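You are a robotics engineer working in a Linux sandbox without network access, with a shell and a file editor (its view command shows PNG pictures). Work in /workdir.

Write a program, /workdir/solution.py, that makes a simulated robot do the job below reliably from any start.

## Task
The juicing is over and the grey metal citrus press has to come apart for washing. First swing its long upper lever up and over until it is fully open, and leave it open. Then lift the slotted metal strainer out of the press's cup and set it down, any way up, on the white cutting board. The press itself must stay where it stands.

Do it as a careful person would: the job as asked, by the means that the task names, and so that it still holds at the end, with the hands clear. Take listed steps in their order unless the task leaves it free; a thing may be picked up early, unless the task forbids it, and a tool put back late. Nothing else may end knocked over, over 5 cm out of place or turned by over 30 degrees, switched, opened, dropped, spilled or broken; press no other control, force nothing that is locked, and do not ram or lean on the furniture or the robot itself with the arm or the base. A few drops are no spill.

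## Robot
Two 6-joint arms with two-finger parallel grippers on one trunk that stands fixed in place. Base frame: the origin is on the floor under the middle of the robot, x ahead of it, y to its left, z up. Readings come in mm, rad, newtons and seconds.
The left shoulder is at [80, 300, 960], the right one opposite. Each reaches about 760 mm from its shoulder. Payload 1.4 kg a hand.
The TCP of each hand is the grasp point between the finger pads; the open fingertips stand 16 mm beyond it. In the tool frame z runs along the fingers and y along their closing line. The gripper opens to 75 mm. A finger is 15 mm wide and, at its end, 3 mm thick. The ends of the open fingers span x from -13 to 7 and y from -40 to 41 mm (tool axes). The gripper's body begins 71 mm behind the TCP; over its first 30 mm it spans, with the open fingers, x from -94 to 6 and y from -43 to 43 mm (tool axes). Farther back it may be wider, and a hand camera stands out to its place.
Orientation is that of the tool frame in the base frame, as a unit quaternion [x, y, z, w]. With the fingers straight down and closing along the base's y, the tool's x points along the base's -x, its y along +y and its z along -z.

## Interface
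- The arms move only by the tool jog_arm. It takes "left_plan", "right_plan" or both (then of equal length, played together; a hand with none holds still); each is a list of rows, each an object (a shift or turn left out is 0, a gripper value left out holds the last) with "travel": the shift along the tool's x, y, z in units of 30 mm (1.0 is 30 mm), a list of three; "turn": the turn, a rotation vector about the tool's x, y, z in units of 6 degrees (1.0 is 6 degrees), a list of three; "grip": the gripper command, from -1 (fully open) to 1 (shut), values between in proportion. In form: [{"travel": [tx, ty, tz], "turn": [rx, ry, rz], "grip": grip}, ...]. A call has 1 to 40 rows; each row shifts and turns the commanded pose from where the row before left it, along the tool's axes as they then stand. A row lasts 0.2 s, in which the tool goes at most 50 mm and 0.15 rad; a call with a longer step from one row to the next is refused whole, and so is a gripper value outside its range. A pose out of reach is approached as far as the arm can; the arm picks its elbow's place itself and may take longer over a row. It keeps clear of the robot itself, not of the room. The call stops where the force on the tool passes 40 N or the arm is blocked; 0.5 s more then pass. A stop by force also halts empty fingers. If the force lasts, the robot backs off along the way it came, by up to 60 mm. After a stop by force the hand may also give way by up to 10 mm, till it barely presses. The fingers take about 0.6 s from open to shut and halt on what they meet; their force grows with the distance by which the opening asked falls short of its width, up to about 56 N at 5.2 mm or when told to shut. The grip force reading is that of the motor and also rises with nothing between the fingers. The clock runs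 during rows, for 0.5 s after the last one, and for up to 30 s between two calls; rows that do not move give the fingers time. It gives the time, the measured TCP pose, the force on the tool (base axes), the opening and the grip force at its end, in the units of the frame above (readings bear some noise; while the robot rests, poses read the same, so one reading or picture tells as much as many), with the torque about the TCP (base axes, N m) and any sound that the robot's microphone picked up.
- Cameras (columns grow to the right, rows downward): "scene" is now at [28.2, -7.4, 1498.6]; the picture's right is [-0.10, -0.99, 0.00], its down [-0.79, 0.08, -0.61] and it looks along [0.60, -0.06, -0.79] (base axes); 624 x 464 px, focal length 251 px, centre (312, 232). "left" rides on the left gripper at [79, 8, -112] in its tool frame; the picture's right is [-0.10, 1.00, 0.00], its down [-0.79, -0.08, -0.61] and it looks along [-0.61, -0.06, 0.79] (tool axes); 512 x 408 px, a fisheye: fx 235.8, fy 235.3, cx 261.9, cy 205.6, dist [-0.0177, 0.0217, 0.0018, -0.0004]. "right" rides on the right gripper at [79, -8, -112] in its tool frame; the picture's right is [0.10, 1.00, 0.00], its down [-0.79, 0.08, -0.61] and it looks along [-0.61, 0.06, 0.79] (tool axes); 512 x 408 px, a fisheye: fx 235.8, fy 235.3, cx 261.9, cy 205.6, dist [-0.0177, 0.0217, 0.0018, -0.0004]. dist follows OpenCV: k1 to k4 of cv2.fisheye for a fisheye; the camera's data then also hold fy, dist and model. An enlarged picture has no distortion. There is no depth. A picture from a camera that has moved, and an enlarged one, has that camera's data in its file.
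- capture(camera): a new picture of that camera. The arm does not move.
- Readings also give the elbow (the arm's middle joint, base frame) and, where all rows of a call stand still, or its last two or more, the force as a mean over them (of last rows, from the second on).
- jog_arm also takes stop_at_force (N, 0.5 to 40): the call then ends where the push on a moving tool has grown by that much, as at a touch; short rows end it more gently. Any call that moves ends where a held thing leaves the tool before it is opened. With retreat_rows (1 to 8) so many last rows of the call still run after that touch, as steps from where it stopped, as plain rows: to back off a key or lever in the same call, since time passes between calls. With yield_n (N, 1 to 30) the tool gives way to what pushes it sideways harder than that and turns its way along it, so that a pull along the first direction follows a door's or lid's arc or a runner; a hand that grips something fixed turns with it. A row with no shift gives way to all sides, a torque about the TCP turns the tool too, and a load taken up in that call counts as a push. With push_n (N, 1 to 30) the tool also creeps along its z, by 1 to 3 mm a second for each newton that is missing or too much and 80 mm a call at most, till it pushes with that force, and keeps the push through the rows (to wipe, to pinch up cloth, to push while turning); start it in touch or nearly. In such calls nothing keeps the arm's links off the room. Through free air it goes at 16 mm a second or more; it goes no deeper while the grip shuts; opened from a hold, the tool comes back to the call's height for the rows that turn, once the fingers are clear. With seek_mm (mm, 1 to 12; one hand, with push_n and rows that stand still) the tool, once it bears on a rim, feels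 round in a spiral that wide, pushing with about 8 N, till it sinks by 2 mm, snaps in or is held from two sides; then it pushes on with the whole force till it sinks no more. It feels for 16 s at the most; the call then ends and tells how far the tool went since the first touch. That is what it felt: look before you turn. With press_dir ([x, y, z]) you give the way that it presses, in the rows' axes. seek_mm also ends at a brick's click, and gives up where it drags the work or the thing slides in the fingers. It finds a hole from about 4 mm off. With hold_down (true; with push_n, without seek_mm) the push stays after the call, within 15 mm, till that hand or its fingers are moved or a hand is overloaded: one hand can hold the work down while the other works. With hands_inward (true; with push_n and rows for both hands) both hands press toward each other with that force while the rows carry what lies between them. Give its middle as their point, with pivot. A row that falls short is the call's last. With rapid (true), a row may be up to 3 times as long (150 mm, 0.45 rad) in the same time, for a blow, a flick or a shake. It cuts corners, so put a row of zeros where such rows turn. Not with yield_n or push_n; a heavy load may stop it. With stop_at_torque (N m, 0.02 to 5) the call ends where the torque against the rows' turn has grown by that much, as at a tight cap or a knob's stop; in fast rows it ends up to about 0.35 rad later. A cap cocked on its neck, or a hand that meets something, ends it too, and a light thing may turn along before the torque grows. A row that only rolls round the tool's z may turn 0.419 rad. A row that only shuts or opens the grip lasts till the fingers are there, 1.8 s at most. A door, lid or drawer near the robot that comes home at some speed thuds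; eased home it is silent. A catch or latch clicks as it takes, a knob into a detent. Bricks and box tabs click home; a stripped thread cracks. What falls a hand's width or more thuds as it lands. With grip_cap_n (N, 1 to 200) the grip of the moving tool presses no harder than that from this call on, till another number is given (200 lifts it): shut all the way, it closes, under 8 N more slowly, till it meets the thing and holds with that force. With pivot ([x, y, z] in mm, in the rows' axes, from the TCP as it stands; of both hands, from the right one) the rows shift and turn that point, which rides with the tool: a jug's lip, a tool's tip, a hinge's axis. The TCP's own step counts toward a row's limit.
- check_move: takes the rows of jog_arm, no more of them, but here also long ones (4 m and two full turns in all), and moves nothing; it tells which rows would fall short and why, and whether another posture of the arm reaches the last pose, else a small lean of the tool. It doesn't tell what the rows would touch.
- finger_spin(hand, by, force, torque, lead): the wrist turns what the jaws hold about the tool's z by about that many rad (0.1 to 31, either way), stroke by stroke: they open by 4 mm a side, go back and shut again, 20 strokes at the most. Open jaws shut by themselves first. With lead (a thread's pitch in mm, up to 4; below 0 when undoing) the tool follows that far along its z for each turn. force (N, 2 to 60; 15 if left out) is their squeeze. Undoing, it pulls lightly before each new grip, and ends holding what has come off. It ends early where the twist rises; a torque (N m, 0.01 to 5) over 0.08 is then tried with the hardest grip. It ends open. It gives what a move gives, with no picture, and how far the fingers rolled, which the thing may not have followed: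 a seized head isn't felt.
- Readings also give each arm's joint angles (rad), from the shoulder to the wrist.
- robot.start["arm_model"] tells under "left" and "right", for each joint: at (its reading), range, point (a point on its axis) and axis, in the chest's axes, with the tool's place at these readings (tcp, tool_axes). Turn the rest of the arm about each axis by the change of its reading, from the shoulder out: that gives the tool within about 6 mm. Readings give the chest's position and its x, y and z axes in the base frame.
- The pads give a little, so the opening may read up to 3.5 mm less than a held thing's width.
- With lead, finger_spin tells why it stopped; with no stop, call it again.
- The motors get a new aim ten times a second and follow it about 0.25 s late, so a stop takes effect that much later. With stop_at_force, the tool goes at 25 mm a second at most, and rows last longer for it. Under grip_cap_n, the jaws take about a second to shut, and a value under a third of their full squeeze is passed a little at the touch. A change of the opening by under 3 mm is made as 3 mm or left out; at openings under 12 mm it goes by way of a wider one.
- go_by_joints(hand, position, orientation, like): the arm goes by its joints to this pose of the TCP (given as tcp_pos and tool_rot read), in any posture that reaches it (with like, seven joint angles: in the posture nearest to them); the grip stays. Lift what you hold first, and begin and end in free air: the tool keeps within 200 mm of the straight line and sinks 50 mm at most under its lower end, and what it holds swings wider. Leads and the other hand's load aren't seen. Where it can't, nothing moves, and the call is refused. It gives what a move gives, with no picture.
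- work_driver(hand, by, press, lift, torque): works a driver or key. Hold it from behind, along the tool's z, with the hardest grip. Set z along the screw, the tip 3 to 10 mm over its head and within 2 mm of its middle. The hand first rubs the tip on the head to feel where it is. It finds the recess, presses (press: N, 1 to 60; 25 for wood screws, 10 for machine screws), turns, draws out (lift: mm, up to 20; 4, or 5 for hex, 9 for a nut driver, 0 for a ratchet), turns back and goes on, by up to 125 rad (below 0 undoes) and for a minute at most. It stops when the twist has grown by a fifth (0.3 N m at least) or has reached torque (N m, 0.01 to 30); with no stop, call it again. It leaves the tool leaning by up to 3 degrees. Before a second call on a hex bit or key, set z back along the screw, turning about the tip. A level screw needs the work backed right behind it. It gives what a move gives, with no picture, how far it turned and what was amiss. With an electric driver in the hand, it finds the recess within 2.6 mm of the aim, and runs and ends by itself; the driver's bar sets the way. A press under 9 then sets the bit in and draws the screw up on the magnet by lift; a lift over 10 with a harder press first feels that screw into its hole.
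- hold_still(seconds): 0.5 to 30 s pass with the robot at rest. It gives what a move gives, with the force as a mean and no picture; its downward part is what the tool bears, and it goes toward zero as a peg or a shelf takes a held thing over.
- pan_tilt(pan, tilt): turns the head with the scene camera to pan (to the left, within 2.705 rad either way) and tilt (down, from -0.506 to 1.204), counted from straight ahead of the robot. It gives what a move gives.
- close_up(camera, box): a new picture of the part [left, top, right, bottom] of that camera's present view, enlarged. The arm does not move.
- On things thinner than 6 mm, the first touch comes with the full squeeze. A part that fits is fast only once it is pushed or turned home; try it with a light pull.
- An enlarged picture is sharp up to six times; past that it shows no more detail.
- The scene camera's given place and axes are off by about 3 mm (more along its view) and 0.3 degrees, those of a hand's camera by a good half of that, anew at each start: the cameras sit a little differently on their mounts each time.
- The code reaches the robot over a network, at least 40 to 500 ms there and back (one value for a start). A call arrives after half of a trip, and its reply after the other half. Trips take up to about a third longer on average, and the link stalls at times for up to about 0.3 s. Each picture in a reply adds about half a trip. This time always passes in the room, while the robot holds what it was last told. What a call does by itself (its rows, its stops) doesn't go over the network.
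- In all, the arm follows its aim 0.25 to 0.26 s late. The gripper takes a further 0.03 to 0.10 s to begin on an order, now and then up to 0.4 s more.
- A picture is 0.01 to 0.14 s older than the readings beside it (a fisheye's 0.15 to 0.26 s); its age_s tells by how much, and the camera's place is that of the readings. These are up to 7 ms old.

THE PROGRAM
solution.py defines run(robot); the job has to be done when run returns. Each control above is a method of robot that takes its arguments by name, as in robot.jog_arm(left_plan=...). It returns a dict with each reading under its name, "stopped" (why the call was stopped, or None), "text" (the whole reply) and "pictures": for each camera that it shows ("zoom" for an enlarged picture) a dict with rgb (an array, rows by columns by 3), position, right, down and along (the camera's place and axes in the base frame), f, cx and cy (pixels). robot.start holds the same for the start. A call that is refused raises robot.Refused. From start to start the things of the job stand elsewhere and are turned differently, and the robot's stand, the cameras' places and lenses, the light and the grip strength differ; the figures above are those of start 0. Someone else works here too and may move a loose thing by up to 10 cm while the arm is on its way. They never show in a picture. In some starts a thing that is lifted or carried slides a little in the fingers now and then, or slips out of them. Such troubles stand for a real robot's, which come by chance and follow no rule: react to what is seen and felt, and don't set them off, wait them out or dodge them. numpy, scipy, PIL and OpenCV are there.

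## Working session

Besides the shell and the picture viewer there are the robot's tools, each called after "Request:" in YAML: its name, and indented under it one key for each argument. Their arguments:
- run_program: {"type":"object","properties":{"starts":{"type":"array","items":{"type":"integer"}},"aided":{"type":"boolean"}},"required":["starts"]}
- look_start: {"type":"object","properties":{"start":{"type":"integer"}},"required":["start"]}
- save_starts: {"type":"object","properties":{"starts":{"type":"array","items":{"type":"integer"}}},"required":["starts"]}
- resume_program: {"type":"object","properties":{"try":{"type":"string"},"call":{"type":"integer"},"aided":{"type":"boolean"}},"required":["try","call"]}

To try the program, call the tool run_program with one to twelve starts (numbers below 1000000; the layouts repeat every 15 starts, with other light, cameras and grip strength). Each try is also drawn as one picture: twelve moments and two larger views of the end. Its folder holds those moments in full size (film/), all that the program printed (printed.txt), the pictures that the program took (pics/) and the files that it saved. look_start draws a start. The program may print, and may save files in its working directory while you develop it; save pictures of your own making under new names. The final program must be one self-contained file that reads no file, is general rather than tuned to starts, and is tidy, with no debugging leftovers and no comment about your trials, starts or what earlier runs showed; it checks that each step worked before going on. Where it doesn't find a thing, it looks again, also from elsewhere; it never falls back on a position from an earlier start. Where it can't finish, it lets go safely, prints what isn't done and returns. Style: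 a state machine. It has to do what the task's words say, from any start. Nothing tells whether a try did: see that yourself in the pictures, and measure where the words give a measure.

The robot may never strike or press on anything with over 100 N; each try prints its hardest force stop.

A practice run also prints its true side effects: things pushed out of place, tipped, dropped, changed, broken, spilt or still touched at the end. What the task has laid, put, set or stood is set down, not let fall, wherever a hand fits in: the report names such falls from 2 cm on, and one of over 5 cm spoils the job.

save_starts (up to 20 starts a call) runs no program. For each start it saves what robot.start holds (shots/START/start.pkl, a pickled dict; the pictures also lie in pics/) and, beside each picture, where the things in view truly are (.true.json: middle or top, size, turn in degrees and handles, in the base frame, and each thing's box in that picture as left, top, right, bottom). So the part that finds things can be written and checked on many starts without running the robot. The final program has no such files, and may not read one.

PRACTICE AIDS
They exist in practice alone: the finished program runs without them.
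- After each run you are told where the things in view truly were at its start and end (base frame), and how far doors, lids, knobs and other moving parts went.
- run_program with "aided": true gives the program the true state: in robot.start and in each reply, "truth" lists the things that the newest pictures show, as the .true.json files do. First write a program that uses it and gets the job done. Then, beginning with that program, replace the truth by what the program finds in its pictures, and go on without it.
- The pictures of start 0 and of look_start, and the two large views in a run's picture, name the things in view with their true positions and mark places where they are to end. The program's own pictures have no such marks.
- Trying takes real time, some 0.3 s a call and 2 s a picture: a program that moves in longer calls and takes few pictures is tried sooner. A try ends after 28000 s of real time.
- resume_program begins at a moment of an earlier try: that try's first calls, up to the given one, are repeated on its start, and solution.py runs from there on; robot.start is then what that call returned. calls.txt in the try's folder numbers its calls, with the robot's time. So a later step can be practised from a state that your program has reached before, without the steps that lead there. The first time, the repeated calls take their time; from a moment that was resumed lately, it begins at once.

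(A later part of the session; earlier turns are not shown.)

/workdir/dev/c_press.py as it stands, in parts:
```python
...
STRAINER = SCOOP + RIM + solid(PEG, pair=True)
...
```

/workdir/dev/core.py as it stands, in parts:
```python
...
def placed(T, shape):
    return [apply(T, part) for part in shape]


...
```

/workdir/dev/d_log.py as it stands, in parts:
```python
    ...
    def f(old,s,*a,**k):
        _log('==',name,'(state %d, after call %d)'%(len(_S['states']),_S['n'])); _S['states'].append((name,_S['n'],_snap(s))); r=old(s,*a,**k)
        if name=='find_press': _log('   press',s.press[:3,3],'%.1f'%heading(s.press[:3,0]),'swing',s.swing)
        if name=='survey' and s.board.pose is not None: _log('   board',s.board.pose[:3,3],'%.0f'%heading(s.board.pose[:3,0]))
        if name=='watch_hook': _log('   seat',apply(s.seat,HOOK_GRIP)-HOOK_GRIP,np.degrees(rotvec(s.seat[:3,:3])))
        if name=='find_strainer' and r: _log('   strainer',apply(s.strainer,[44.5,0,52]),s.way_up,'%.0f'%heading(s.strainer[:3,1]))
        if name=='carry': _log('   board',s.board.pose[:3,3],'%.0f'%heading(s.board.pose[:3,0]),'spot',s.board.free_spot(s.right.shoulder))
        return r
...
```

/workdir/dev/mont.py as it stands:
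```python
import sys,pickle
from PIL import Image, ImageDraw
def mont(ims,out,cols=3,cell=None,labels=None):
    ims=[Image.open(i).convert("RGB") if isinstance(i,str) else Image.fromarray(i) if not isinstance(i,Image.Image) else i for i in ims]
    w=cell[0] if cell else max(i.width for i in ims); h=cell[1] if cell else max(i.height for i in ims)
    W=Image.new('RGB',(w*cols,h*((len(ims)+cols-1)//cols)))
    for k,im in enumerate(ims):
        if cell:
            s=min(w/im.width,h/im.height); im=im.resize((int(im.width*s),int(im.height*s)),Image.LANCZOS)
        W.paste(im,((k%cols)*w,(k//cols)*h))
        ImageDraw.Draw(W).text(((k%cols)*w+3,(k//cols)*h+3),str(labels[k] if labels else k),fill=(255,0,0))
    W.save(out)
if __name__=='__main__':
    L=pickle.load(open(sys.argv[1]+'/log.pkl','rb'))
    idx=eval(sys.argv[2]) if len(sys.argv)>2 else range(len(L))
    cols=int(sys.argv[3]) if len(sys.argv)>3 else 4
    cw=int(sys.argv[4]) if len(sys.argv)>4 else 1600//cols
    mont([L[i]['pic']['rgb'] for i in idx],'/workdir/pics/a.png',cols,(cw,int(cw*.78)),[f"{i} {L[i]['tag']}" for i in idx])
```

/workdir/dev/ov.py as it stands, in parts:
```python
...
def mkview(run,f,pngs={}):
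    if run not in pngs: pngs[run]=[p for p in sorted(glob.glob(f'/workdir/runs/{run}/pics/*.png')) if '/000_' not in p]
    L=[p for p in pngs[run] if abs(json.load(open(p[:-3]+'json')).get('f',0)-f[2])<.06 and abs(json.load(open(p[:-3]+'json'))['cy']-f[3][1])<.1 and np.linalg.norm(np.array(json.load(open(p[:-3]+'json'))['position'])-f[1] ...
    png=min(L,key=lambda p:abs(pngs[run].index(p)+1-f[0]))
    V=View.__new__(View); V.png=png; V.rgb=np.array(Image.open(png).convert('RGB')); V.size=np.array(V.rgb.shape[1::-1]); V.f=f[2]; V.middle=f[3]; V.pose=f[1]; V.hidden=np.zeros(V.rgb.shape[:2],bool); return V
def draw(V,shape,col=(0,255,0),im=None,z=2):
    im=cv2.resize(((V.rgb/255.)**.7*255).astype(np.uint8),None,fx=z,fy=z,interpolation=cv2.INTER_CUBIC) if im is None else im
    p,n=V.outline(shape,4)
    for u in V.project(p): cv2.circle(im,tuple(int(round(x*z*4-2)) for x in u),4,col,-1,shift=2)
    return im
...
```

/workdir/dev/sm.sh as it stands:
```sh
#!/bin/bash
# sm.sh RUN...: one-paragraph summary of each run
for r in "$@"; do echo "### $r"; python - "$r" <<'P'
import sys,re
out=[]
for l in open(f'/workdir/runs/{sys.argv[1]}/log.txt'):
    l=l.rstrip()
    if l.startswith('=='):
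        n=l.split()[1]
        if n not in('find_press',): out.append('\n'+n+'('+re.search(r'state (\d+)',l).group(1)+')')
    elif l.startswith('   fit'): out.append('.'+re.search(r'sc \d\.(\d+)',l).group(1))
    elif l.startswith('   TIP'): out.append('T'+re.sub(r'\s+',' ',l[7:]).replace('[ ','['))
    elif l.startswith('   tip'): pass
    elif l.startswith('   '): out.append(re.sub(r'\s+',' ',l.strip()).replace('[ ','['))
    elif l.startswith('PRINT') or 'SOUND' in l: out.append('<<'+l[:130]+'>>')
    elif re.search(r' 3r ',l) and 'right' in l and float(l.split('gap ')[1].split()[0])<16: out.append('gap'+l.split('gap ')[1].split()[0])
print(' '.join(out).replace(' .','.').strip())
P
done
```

View /tmp/m.png

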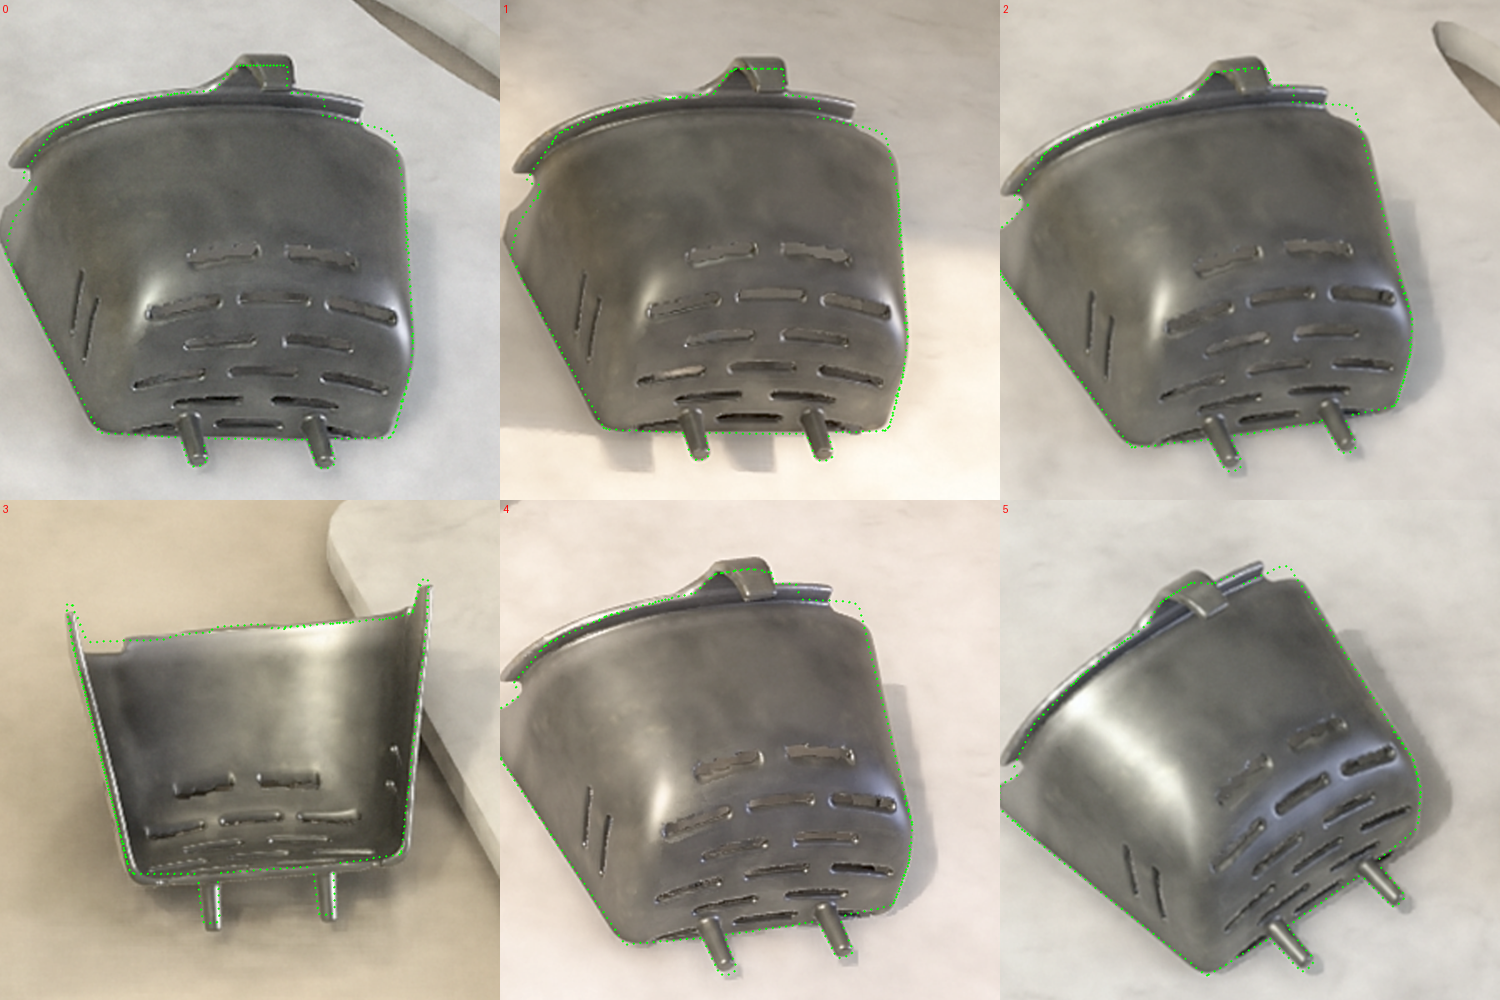

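Request:
run_program:
  starts: [38,45,46,48,50,51]
  aided: true

```text
start 38: the program ran to its end; ended at 173 s after 107 calls; force stops 0; side effects: none; picture: runs/020_start38/film.png
truly, at the start (base frame, mm): citrus press lever middle [526.0, 65.0, 994.0], turned to 143.0 degrees (shut 143.0, open 0.0); slotted strainer middle [528.0, 73.0, 962.0], turned 63.0 degrees; board top [459.0, -380.0, 921.0], turned 90.0 degrees; seasoning sachet middle [424.0, 270.0, 915.0], turned -140.0 degrees; lemon middle [399.0, -470.0, 949.0], turned 120.0 degrees; lemon half middle [379.0, -380.0, 937.0]; avocado chunk middle [531.0, 275.0, 932.0]; avocado chunk middle [534.0, 310.0, 936.0]; tablespoon middle [524.0, 265.0, 972.0], turned -11.0 degrees; tomato piece middle [541.0, 266.0, 944.0]; dark blue dishcloth middle [454.0, 487.0, 919.0], its own corners [[598.0, 481.0, 914.0], [482.0, 625.0, 916.0], [318.0, 490.0, 913.0], [424.0, 356.0, 918.0]], 82% lying open; plastic board middle [459.0, -380.0, 915.0], turned 90.0 degrees; avocado chunk middle [550.0, 348.0, 934.0]; tomato piece middle [562.0, 292.0, 955.0]; tomato piece middle [558.0, 353.0, 959.0]; tomato piece middle [564.0, 336.0, 961.0]
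truly, at the end (base frame, mm): citrus press lever middle [565.0, 143.0, 1040.0], turned to -0.0 degrees (shut 143.0, open 0.0); slotted strainer middle [420.0, -280.0, 936.0], turned 174.0 degrees; board top [459.0, -380.0, 921.0], turned 90.0 degrees; lemon middle [399.0, -470.0, 949.0], turned 120.0 degrees; lemon half middle [379.0, -380.0, 937.0]; seasoning sachet middle [424.0, 270.0, 915.0], turned -140.0 degrees; dark blue dishcloth middle [454.0, 487.0, 919.0], its own corners [[598.0, 481.0, 914.0], [482.0, 625.0, 916.0], [318.0, 490.0, 913.0], [424.0, 356.0, 918.0]], 82% lying open; plastic board middle [459.0, -380.0, 915.0], turned 90.0 degrees; avocado chunk middle [534.0, 310.0, 936.0]; tomato piece middle [558.0, 353.0, 959.0]; avocado chunk middle [550.0, 348.0, 934.0]; tomato piece middle [564.0, 336.0, 961.0]; tablespoon middle [524.0, 265.0, 972.0], turned -11.0 degrees; avocado chunk middle [531.0, 275.0, 932.0]; tomato piece middle [571.0, 366.0, 963.0]; right front ring knob middle [140.0, 477.0, 840.0], turned to 0.0 degrees (shut 0.0, open 180.0)
truly, parts that move: citrus press lever turns from 143 (shut) to 0 (open) degrees: 143 at the start, -0 to 143 on the way, -0 at the end; bowl cupboard drawer slides from 0 (shut) to 380 (open) mm: 0 at the start, 0 to 0 on the way, 0 at the end; pepper mill head turns from 0 (shut) to 360 (open) degrees: 0 at the start, 0 to 0 on the way, 0 at the end; right front ring knob turns from 0 (shut) to 180 (open) degrees: 0 at the start, 0 to 0 on the way, 0 at the end
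carry: forced drop
pick_up: the way up is out of reach
The lever is open and the strainer lies on the board.

start 45: the program ran to its end; ended at 319 s after 159 calls; force stops 0; side effects: strainer was dropped, not set down; slotted strainer was let fall 8 cm into its place; picture: runs/020_start45/film.png
truly, at the start (base frame, mm): citrus press lever middle [576.0, 115.0, 994.0], turned to 143.0 degrees (shut 143.0, open 0.0); slotted strainer middle [578.0, 123.0, 962.0], turned 63.0 degrees; board top [550.0, -287.0, 921.0], turned 1.0 degrees; seasoning sachet middle [474.0, 320.0, 915.0], turned -140.0 degrees; lemon half middle [461.0, -348.0, 930.0]; lemon middle [459.0, -228.0, 949.0], turned 31.0 degrees; right front ring knob middle [190.0, 527.0, 840.0], turned to 0.0 degrees (shut 0.0, open 180.0); plastic board middle [550.0, -287.0, 915.0], turned 1.0 degrees; avocado chunk middle [581.0, 325.0, 932.0]; avocado chunk middle [584.0, 360.0, 936.0]; tomato piece middle [591.0, 316.0, 944.0]; tablespoon middle [574.0, 315.0, 972.0], turned -11.0 degrees; lemon half middle [549.0, -207.0, 937.0]; tomato piece middle [609.0, 323.0, 953.0]; dark blue dishcloth middle [504.0, 537.0, 919.0], its own corners [[648.0, 531.0, 914.0], [532.0, 675.0, 916.0], [368.0, 540.0, 913.0], [474.0, 406.0, 918.0]], 82% lying open; avocado chunk middle [611.0, 334.0, 937.0]
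truly, at the end (base frame, mm): citrus press lever middle [616.0, 194.0, 1040.0], turned to -0.0 degrees (shut 143.0, open 0.0); slotted strainer middle [505.0, 61.0, 930.0], turned 101.0 degrees; board top [550.0, -287.0, 921.0], turned 1.0 degrees; seasoning sachet middle [474.0, 320.0, 915.0], turned -140.0 degrees; lemon half middle [461.0, -348.0, 930.0]; right front ring knob middle [190.0, 527.0, 840.0], turned to 0.0 degrees (shut 0.0, open 180.0); dark blue dishcloth middle [504.0, 537.0, 919.0], its own corners [[648.0, 531.0, 914.0], [532.0, 675.0, 916.0], [368.0, 540.0, 913.0], [474.0, 406.0, 918.0]], 82% lying open; avocado chunk middle [584.0, 360.0, 936.0]; tablespoon middle [574.0, 315.0, 972.0], turned -11.0 degrees; avocado chunk middle [581.0, 325.0, 932.0]; tomato piece middle [608.0, 403.0, 959.0]; avocado chunk middle [600.0, 398.0, 934.0]; tomato piece middle [614.0, 386.0, 961.0]; tomato piece middle [612.0, 342.0, 955.0]; tomato piece middle [621.0, 416.0, 963.0]; avocado chunk middle [611.0, 334.0, 937.0]
truly, parts that move: citrus press lever turns from 143 (shut) to 0 (open) degrees: 143 at the start, -0 to 143 on the way, -0 at the end; right front ring knob turns from 0 (shut) to 180 (open) degrees: 0 at the start, 0 to 0 on the way, 0 at the end; bowl cupboard drawer slides from 0 (shut) to 380 (open) mm: 0 at the start, 0 to 0 on the way, 0 at the end
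lift_out: forced drop
pick_up: the fingers have missed the strainer
pick_up: the strainer is not where it was seen before
pick_up: the right arm cannot get there
pick_up: the strainer is not where it was seen before
pick_up: the strainer is not where it was seen before
Not done: the strainer has not been seen lying on the board.

start 46: the program ran to its end; ended at 243 s after 134 calls; force stops 0; side effects: none; picture: runs/020_start46/film.png
truly, at the start (base frame, mm): citrus press lever middle [526.0, 65.0, 994.0], turned to 143.0 degrees (shut 143.0, open 0.0); slotted strainer middle [528.0, 73.0, 962.0], turned 63.0 degrees; board top [474.0, -292.0, 921.0], turned -95.0 degrees; seasoning sachet middle [424.0, 270.0, 915.0], turned -140.0 degrees; avocado chunk middle [531.0, 275.0, 932.0]; tablespoon middle [524.0, 265.0, 972.0], turned -11.0 degrees; avocado chunk middle [534.0, 310.0, 936.0]; tomato piece middle [541.0, 266.0, 944.0]; dark blue dishcloth middle [454.0, 487.0, 919.0], its own corners [[598.0, 481.0, 914.0], [482.0, 625.0, 916.0], [318.0, 490.0, 913.0], [424.0, 356.0, 918.0]], 82% lying open; avocado chunk middle [550.0, 348.0, 934.0]; tomato piece middle [562.0, 292.0, 955.0]; tomato piece middle [558.0, 353.0, 959.0]; tomato piece middle [564.0, 336.0, 961.0]; avocado chunk middle [561.0, 284.0, 937.0]; tomato piece middle [572.0, 317.0, 954.0]; tomato piece middle [571.0, 366.0, 963.0]
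truly, at the end (base frame, mm): citrus press lever middle [568.0, 147.0, 1040.0], turned to -0.0 degrees (shut 143.0, open 0.0); slotted strainer middle [418.0, -326.0, 955.0], turned -3.0 degrees; board top [474.0, -292.0, 921.0], turned -95.0 degrees; seasoning sachet middle [424.0, 270.0, 915.0], turned -140.0 degrees; dark blue dishcloth middle [454.0, 487.0, 919.0], its own corners [[598.0, 481.0, 914.0], [482.0, 625.0, 916.0], [318.0, 490.0, 913.0], [424.0, 356.0, 918.0]], 82% lying open; avocado chunk middle [534.0, 310.0, 936.0]; tomato piece middle [558.0, 353.0, 959.0]; avocado chunk middle [550.0, 348.0, 934.0]; tablespoon middle [524.0, 265.0, 972.0], turned -11.0 degrees; avocado chunk middle [531.0, 275.0, 932.0]; tomato piece middle [564.0, 336.0, 961.0]; tomato piece middle [571.0, 366.0, 963.0]; right front ring knob middle [140.0, 477.0, 840.0], turned to 0.0 degrees (shut 0.0, open 180.0); tomato piece middle [576.0, 352.0, 964.0]; tomato piece middle [562.0, 292.0, 955.0]; tomato piece middle [572.0, 317.0, 954.0]
truly, parts that move: citrus press lever turns from 143 (shut) to 0 (open) degrees: 143 at the start, -0 to 143 on the way, -0 at the end; right front ring knob turns from 0 (shut) to 180 (open) degrees: 0 at the start, 0 to 0 on the way, 0 at the end; bowl cupboard drawer slides from 0 (shut) to 380 (open) mm: 0 at the start, 0 to 0 on the way, 0 at the end
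carry: forced drop
pick_up: the fingers have missed the strainer
pick_up: the way up is out of reach
carry: the right arm: stopped in row 8 (right hand): the held thing left the tool; the commanded pose is now the measured one
pick_up: the way up is out of reach
The lever is open and the strainer lies on the board.

start 48: the program ran to its end; ended at 244 s after 119 calls; force stops 0; side effects: strainer was dropped, not set down; slotted strainer was let fall 9 cm into its place; picture: runs/020_start48/film.png
truly, at the start (base frame, mm): citrus press lever middle [576.0, 65.0, 994.0], turned to 143.0 degrees (shut 143.0, open 0.0); slotted strainer middle [578.0, 73.0, 962.0], turned 63.0 degrees; board top [560.0, -324.0, 921.0], turned 90.0 degrees; seasoning sachet middle [474.0, 270.0, 915.0], turned -140.0 degrees; lemon half middle [480.0, -324.0, 937.0]; right front ring knob middle [190.0, 477.0, 840.0], turned to 0.0 degrees (shut 0.0, open 180.0); lemon middle [500.0, -414.0, 949.0], turned 120.0 degrees; plastic board middle [560.0, -324.0, 915.0], turned 90.0 degrees; dark blue dishcloth middle [504.0, 487.0, 919.0], its own corners [[648.0, 481.0, 914.0], [532.0, 625.0, 916.0], [368.0, 490.0, 913.0], [474.0, 356.0, 918.0]], 82% lying open; avocado chunk middle [581.0, 275.0, 932.0]; avocado chunk middle [584.0, 310.0, 936.0]; tomato piece middle [591.0, 266.0, 944.0]; tablespoon middle [574.0, 265.0, 972.0], turned -11.0 degrees; avocado chunk middle [600.0, 348.0, 934.0]; avocado chunk middle [611.0, 284.0, 937.0]; tomato piece middle [609.0, 273.0, 953.0]
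truly, at the end (base frame, mm): citrus press lever middle [614.0, 145.0, 1040.0], turned to -0.0 degrees (shut 143.0, open 0.0); slotted strainer middle [577.0, 3.0, 955.0], turned -36.0 degrees; board top [560.0, -324.0, 921.0], turned 90.0 degrees; seasoning sachet middle [474.0, 270.0, 915.0], turned -140.0 degrees; right front ring knob middle [190.0, 477.0, 840.0], turned to 0.0 degrees (shut 0.0, open 180.0); lemon middle [500.0, -414.0, 949.0], turned 120.0 degrees; dark blue dishcloth middle [504.0, 487.0, 919.0], its own corners [[648.0, 481.0, 914.0], [532.0, 625.0, 916.0], [368.0, 490.0, 913.0], [474.0, 356.0, 918.0]], 82% lying open; lemon half middle [480.0, -324.0, 937.0]; right rear ring knob middle [125.0, 477.0, 840.0], turned to 0.0 degrees (shut 0.0, open 180.0); avocado chunk middle [584.0, 310.0, 936.0]; avocado chunk middle [600.0, 348.0, 934.0]; avocado chunk middle [581.0, 275.0, 932.0]; tablespoon middle [574.0, 265.0, 972.0], turned -11.0 degrees; avocado chunk middle [624.0, 377.0, 930.0]; avocado chunk middle [611.0, 284.0, 937.0]; flat avocado slice middle [637.0, 352.0, 949.0]
truly, parts that move: citrus press lever turns from 143 (shut) to 0 (open) degrees: 143 at the start, -0 to 143 on the way, -0 at the end; right front ring knob turns from 0 (shut) to 180 (open) degrees: 0 at the start, 0 to 0 on the way, 0 at the end; right rear ring knob turns from 0 (shut) to 180 (open) degrees: 0 at the start, 0 to 0 on the way, 0 at the end; bowl cupboard drawer slides from 0 (shut) to 380 (open) mm: 0 at the start, 0 to 0 on the way, 0 at the end; pepper mill head turns from 0 (shut) to 360 (open) degrees: 0 at the start, 0 to 0 on the way, 0 at the end
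carry: forced drop
pick_up: the strainer is not where it was seen before
pick_up: the strainer is not where it was seen before
pick_up: the strainer is not where it was seen before
pick_up: the strainer is not where it was seen before
pick_up: the strainer is not where it was seen before
Not done: the strainer has not been seen lying on the board.

start 50: the program ran to its end; ended at 236 s after 121 calls; force stops 0; side effects: strainer was dropped, not set down; slotted strainer was let fall 7 cm into its place; picture: runs/020_start50/film.png
truly, at the start (base frame, mm): citrus press lever middle [626.0, 65.0, 994.0], turned to 143.0 degrees (shut 143.0, open 0.0); slotted strainer middle [628.0, 73.0, 962.0], turned 63.0 degrees; board top [575.0, -328.0, 921.0], turned -102.0 degrees; seasoning sachet middle [524.0, 270.0, 915.0], turned -140.0 degrees; avocado chunk middle [631.0, 275.0, 932.0]; right front ring knob middle [240.0, 477.0, 840.0], turned to 0.0 degrees (shut 0.0, open 180.0); avocado chunk middle [634.0, 310.0, 936.0]; dark blue dishcloth middle [554.0, 487.0, 919.0], its own corners [[698.0, 481.0, 914.0], [582.0, 625.0, 916.0], [418.0, 490.0, 913.0], [524.0, 356.0, 918.0]], 82% lying open; lemon half middle [534.0, -228.0, 930.0]; tomato piece middle [641.0, 266.0, 944.0]; tablespoon middle [624.0, 265.0, 972.0], turned -11.0 degrees; avocado chunk middle [650.0, 348.0, 934.0]; avocado chunk middle [661.0, 284.0, 937.0]; tomato piece middle [662.0, 292.0, 955.0]; plastic board middle [575.0, -328.0, 915.0], turned -102.0 degrees; tomato piece middle [658.0, 353.0, 959.0]
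truly, at the end (base frame, mm): citrus press lever middle [668.0, 147.0, 1040.0], turned to -0.0 degrees (shut 143.0, open 0.0); slotted strainer middle [619.0, -252.0, 962.0], turned 54.0 degrees; board top [575.0, -328.0, 921.0], turned -102.0 degrees; right front ring knob middle [240.0, 477.0, 840.0], turned to 0.0 degrees (shut 0.0, open 180.0); right rear ring knob middle [175.0, 477.0, 840.0], turned to 0.0 degrees (shut 0.0, open 180.0); seasoning sachet middle [524.0, 270.0, 915.0], turned -140.0 degrees; dark blue dishcloth middle [554.0, 487.0, 919.0], its own corners [[698.0, 481.0, 914.0], [582.0, 625.0, 916.0], [418.0, 490.0, 913.0], [524.0, 356.0, 918.0]], 82% lying open; avocado chunk middle [634.0, 310.0, 936.0]; avocado chunk middle [631.0, 275.0, 932.0]; tablespoon middle [624.0, 265.0, 972.0], turned -11.0 degrees; avocado chunk middle [650.0, 348.0, 934.0]; tomato piece middle [658.0, 353.0, 959.0]; tomato piece middle [671.0, 366.0, 963.0]; plastic board middle [575.0, -328.0, 915.0], turned -102.0 degrees; avocado chunk middle [661.0, 284.0, 937.0]; avocado chunk middle [674.0, 377.0, 930.0]
truly, parts that move: citrus press lever turns from 143 (shut) to 0 (open) degrees: 143 at the start, -0 to 143 on the way, -0 at the end; right front ring knob turns from 0 (shut) to 180 (open) degrees: 0 at the start, 0 to 0 on the way, 0 at the end; right rear ring knob turns from 0 (shut) to 180 (open) degrees: 0 at the start, 0 to 0 on the way, 0 at the end; bowl cupboard drawer slides from 0 (shut) to 380 (open) mm: 0 at the start, 0 to 0 on the way, 0 at the end
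carry: forced drop
pick_up: the right arm cannot get there
pick_up: the right arm cannot get there
pick_up: the right arm cannot get there
pick_up: the right arm cannot get there
pick_up: the right arm cannot get there
Not done: the strainer has not been seen lying on the board.

start 51: the program ran to its end; ended at 211 s after 123 calls; force stops 0; side effects: none; picture: runs/020_start51/film.png
truly, at the start (base frame, mm): citrus press lever middle [526.0, 115.0, 994.0], turned to 143.0 degrees (shut 143.0, open 0.0); slotted strainer middle [528.0, 123.0, 962.0], turned 63.0 degrees; board top [549.0, -326.0, 921.0], turned -72.0 degrees; seasoning sachet middle [424.0, 320.0, 915.0], turned -140.0 degrees; lemon half middle [464.0, -259.0, 930.0]; avocado chunk middle [531.0, 325.0, 932.0]; tomato piece middle [541.0, 316.0, 944.0]; plastic board middle [549.0, -326.0, 915.0], turned -72.0 degrees; tablespoon middle [524.0, 315.0, 972.0], turned -11.0 degrees; avocado chunk middle [534.0, 360.0, 936.0]; citrus press middle [509.0, 81.0, 960.0], turned 63.0 degrees; tomato piece middle [559.0, 323.0, 953.0]; avocado chunk middle [561.0, 334.0, 937.0]; lemon middle [578.0, -222.0, 949.0], turned -42.0 degrees; peeled avocado half middle [578.0, 298.0, 929.0]; tomato piece middle [562.0, 342.0, 955.0]
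truly, at the end (base frame, mm): citrus press lever middle [567.0, 197.0, 1040.0], turned to -0.0 degrees (shut 143.0, open 0.0); slotted strainer middle [516.0, -375.0, 955.0], turned 175.0 degrees; board top [549.0, -326.0, 921.0], turned -72.0 degrees; seasoning sachet middle [424.0, 320.0, 915.0], turned -140.0 degrees; dark blue dishcloth middle [454.0, 537.0, 919.0], its own corners [[598.0, 531.0, 914.0], [482.0, 675.0, 916.0], [318.0, 540.0, 913.0], [424.0, 406.0, 918.0]], 82% lying open; avocado chunk middle [534.0, 360.0, 936.0]; tablespoon middle [524.0, 315.0, 972.0], turned -11.0 degrees; avocado chunk middle [531.0, 325.0, 932.0]; tomato piece middle [541.0, 316.0, 944.0]; tomato piece middle [558.0, 403.0, 959.0]; avocado chunk middle [550.0, 398.0, 934.0]; tomato piece middle [564.0, 386.0, 961.0]; tomato piece middle [562.0, 342.0, 955.0]; tomato piece middle [559.0, 323.0, 953.0]; tomato piece middle [571.0, 416.0, 963.0]; tomato piece middle [572.0, 367.0, 954.0]
truly, parts that move: citrus press lever turns from 143 (shut) to 0 (open) degrees: 143 at the start, -0 to 143 on the way, -0 at the end; bowl cupboard drawer slides from 0 (shut) to 380 (open) mm: 0 at the start, 0 to 0 on the way, 0 at the end
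lift_out: forced drop
The lever is open and the strainer lies on the board.
```

```bash
cd /workdir/dev; export OMP_NUM_THREADS=1; for r in 38 45 46 48 50; do ./sm.sh 020_start$r | grep -E "###|^find_str|^pick_up" | sed 's/board \[.*//; s/PRINT pick_up: //' | cut -c1-260 | head -7; done; python - <<'E'
from ov import *
ims=[]
for r in (45,48,50,46):
    run=f'020_start{r}'; F=pickle.load(open(f'../runs/{run}/fits.pkl','rb'))
    A=[f for f in F if f[7]==(5,5,10,5,5,5)]; n=A[0][0]; f=max([f for f in A if f[0]==n],key=lambda f:f[9]); V=mkview(run,f); ims.append(draw(V,placed(f[8],STRAINER)))
    B=[f for f in F if f[0]>n and f[7]==(7,7,7,3.5,3.5,3.5)]
    if B: f=max([f for f in B if f[0]==B[0][0]],key=lambda f:f[9]); V=mkview(run,f); im=draw(V,placed(f[8],STRAINER)); ims.append(draw(V,placed(B[0][5],STRAINER),(255,0,0),im))
    else: ims.append(ims[-1]*0)
mont(ims,'/tmp/m.png',4,(480,420))
E
```

```text
### 020_start38
find_strainer(14).45.44.69.69.43.44 strainer [504.1 -112.3 933.3] up [-7. 0.2 7.1] 164 
pick_up(15) pick [27. 36. 58.] line [0.1 1. -0.1] askew 1 dip 75.63 T[-29.4 54.2 102.6].65 T[-4.4 41.4 79.5].59 T[12.6 38.6 65.6].63 T[26.4 34.7 56.2] gap2.4 gap2.0 <<the way up is out of reach>> 
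find_strainer(21).44.42.72.72.48.48 strainer [420. -270.1 937.2] up [-7. 0.2 7.2] 86 <<PRINT The lever is open and the strainer lies on the board.>> 
### 020_start45
find_strainer(13).40.40.35.35.38.39.46.35.54.45.38.43.43.48.30.41.40.32 strainer [483.9 55.3 957.7] up [-1.4 -4.6 -8.8] 148 
pick_up(14) pick [17. 13.8 21. ] line [0. 1. 0.] askew 3 dip 50.44.42.44.47.37 T[39.2 24.1 -51. ].46.45.44.46.39 T[29.1 19.8 -13.5].45.44.42.48.40 T[28.1 18.9 17.5].43.44.44.46.44 T[10.7 11.3 18.3].46.40.46.41.46 T[14.8 11.5 19.5] gap0.0 gap0.0 <<the fingers h
find_strainer(18).44.44.36.33.35.36.49.33.53.45.42.43.43.40.33.39.42.49 strainer [483.7 55.3 957.8] up [-1.4 -4.6 -8.8] 148 
pick_up(19) pick [17. 13.8 21. ] line [0. 1. 0.] askew 3 dip 50.45.45.43.44.42 T[31.9 21.1 -46.2].41.34.40.43.43 T[26.8 23.3 -26. ].41.39.40.41.40 <<the strainer is not where it was seen before>> 
find_strainer(23).43.40.32.34.53.39.46.36.52.44.48.43.42.49.35.35.41.49 strainer [483.7 55.4 957.6] up [-1.4 -4.5 -8.8] 148 
pick_up(24) pick [17. 13.8 21. ] line [0. 1. 0.] askew 3 dip 50.45.42.44.46.40 T[38.4 24.2 -49.9].47.45.46.42.42 T[27.2 22.8 -7.1].43.43.41.45.42 T[23.2 12.4 5.2] <<the right arm cannot get there>> 
### 020_start46
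find_strainer(14).41.56.45.43.35.44.41.54.43.70.53.38.45.39.41.63.42.37 strainer [491.9 -280.8 974.1] up [9.5 2.7 1.6] -80 
pick_up(15) pick [69. 0. 75.] line [-0. -0. -1.] askew 6 dip 70.72 T[141.2 0.7 62.7].65 T[103.5 -3.5 71. ].67 T[83.5 0.2 72.5].70 T[69. -0. 76.] gap0.0 gap0.0 <<the fingers have missed the strainer>> 
find_strainer(19).33.29.30.32.78.77 strainer [453.6 -334.2 963. ] up [-2.4 0. -9.7] -46 
pick_up(20) pick [17. 13.8 21. ] line [-0. -1. -0.] askew 3 dip 65.66 T[-24.4 13.1 -29.2].66 T[-5.1 11.3 -12.3].66 T[6.9 14.2 9.2].66 T[16.4 13.1 20.4] gap3.2 gap2.7 <<the way up is out of reach>> 
find_strainer(26).28.30.33.32.75.75 strainer [351.8 -393.3 963.2] up [-1.8 0.9 -9.8] -54 
pick_up(27) pick [17. 13.8 21. ] line [0. 1. 0.] askew 2 dip 75.75 T[-13.3 10.8 -38.4].75 T[1.7 8.5 -20.5].70 T[12.4 18. 11.4].71 T[17. 12.8 25.2].73 T[16.3 12.4 24.6].70 T[16.5 13.1 22.1] gap3.0 gap3.0 <<the way up is out of reach>> 
### 020_start48
find_strainer(14).49.48.46.39.42.37.40.59.57.58.38.44.35.36.38.46.37.36 strainer [607.9 1.6 935.1] up [-6.6 -4.2 6.3] 153 
pick_up(15) pick [27. -36. 58.] line [-0.1 1. 0.1] askew 3 dip 45.22.33.17.19.21 <<the strainer is not where it was seen before>> 
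find_strainer(19).44.50.41.36.38.35.38.61.57.57.37.43.36.36.30.35.37.36 strainer [608.5 1.6 934.7] up [-6.5 -4.2 6.3] 153 
pick_up(20) pick [27. -36. 58.] line [-0.1 1. 0.1] askew 3 dip 45.27.30.20.18.22 <<the strainer is not where it was seen before>> 
find_strainer(24).43.48.44.51.41.38.38.61.57.57.36.44.35.34.37.46.43.37 strainer [608.8 1.6 934.6] up [-6.5 -4.3 6.3] 153 
pick_up(25) pick [27. -36. 58.] line [-0.1 1. 0.1] askew 2 dip 45.21.33.18.18.20 <<the strainer is not where it was seen before>> 
### 020_start50
find_strainer(14).62.60.36.34.41.40 strainer [613. -256.2 961.2] up [9.9 -1.3 0.8] -86 
pick_up(15) pick [70. 0. 73.] line [-0. -1. -0.] askew 5 dip 55.64 T[127.3 -4.2 37. ] <<the right arm cannot get there>> 
find_strainer(19).63.63.49.37.40.42 strainer [613.1 -256.2 961.2] up [9.9 -1.3 0.8] -86 
pick_up(20) pick [70. 0. 73.] line [-0. -1. -0.] askew 5 dip 55.66 T[125.8 -4.3 39. ] <<the right arm cannot get there>> 
find_strainer(24).64.60.49.37.41.41 strainer [612.9 -256.4 960.9] up [9.9 -1.3 1. ] -86 
pick_up(25) pick [70. 0. 73.] line [-0. -1. -0.] askew 6 dip 55.67 T[128.7 -4.8 37.3] <<the right arm cannot get there>> 
```

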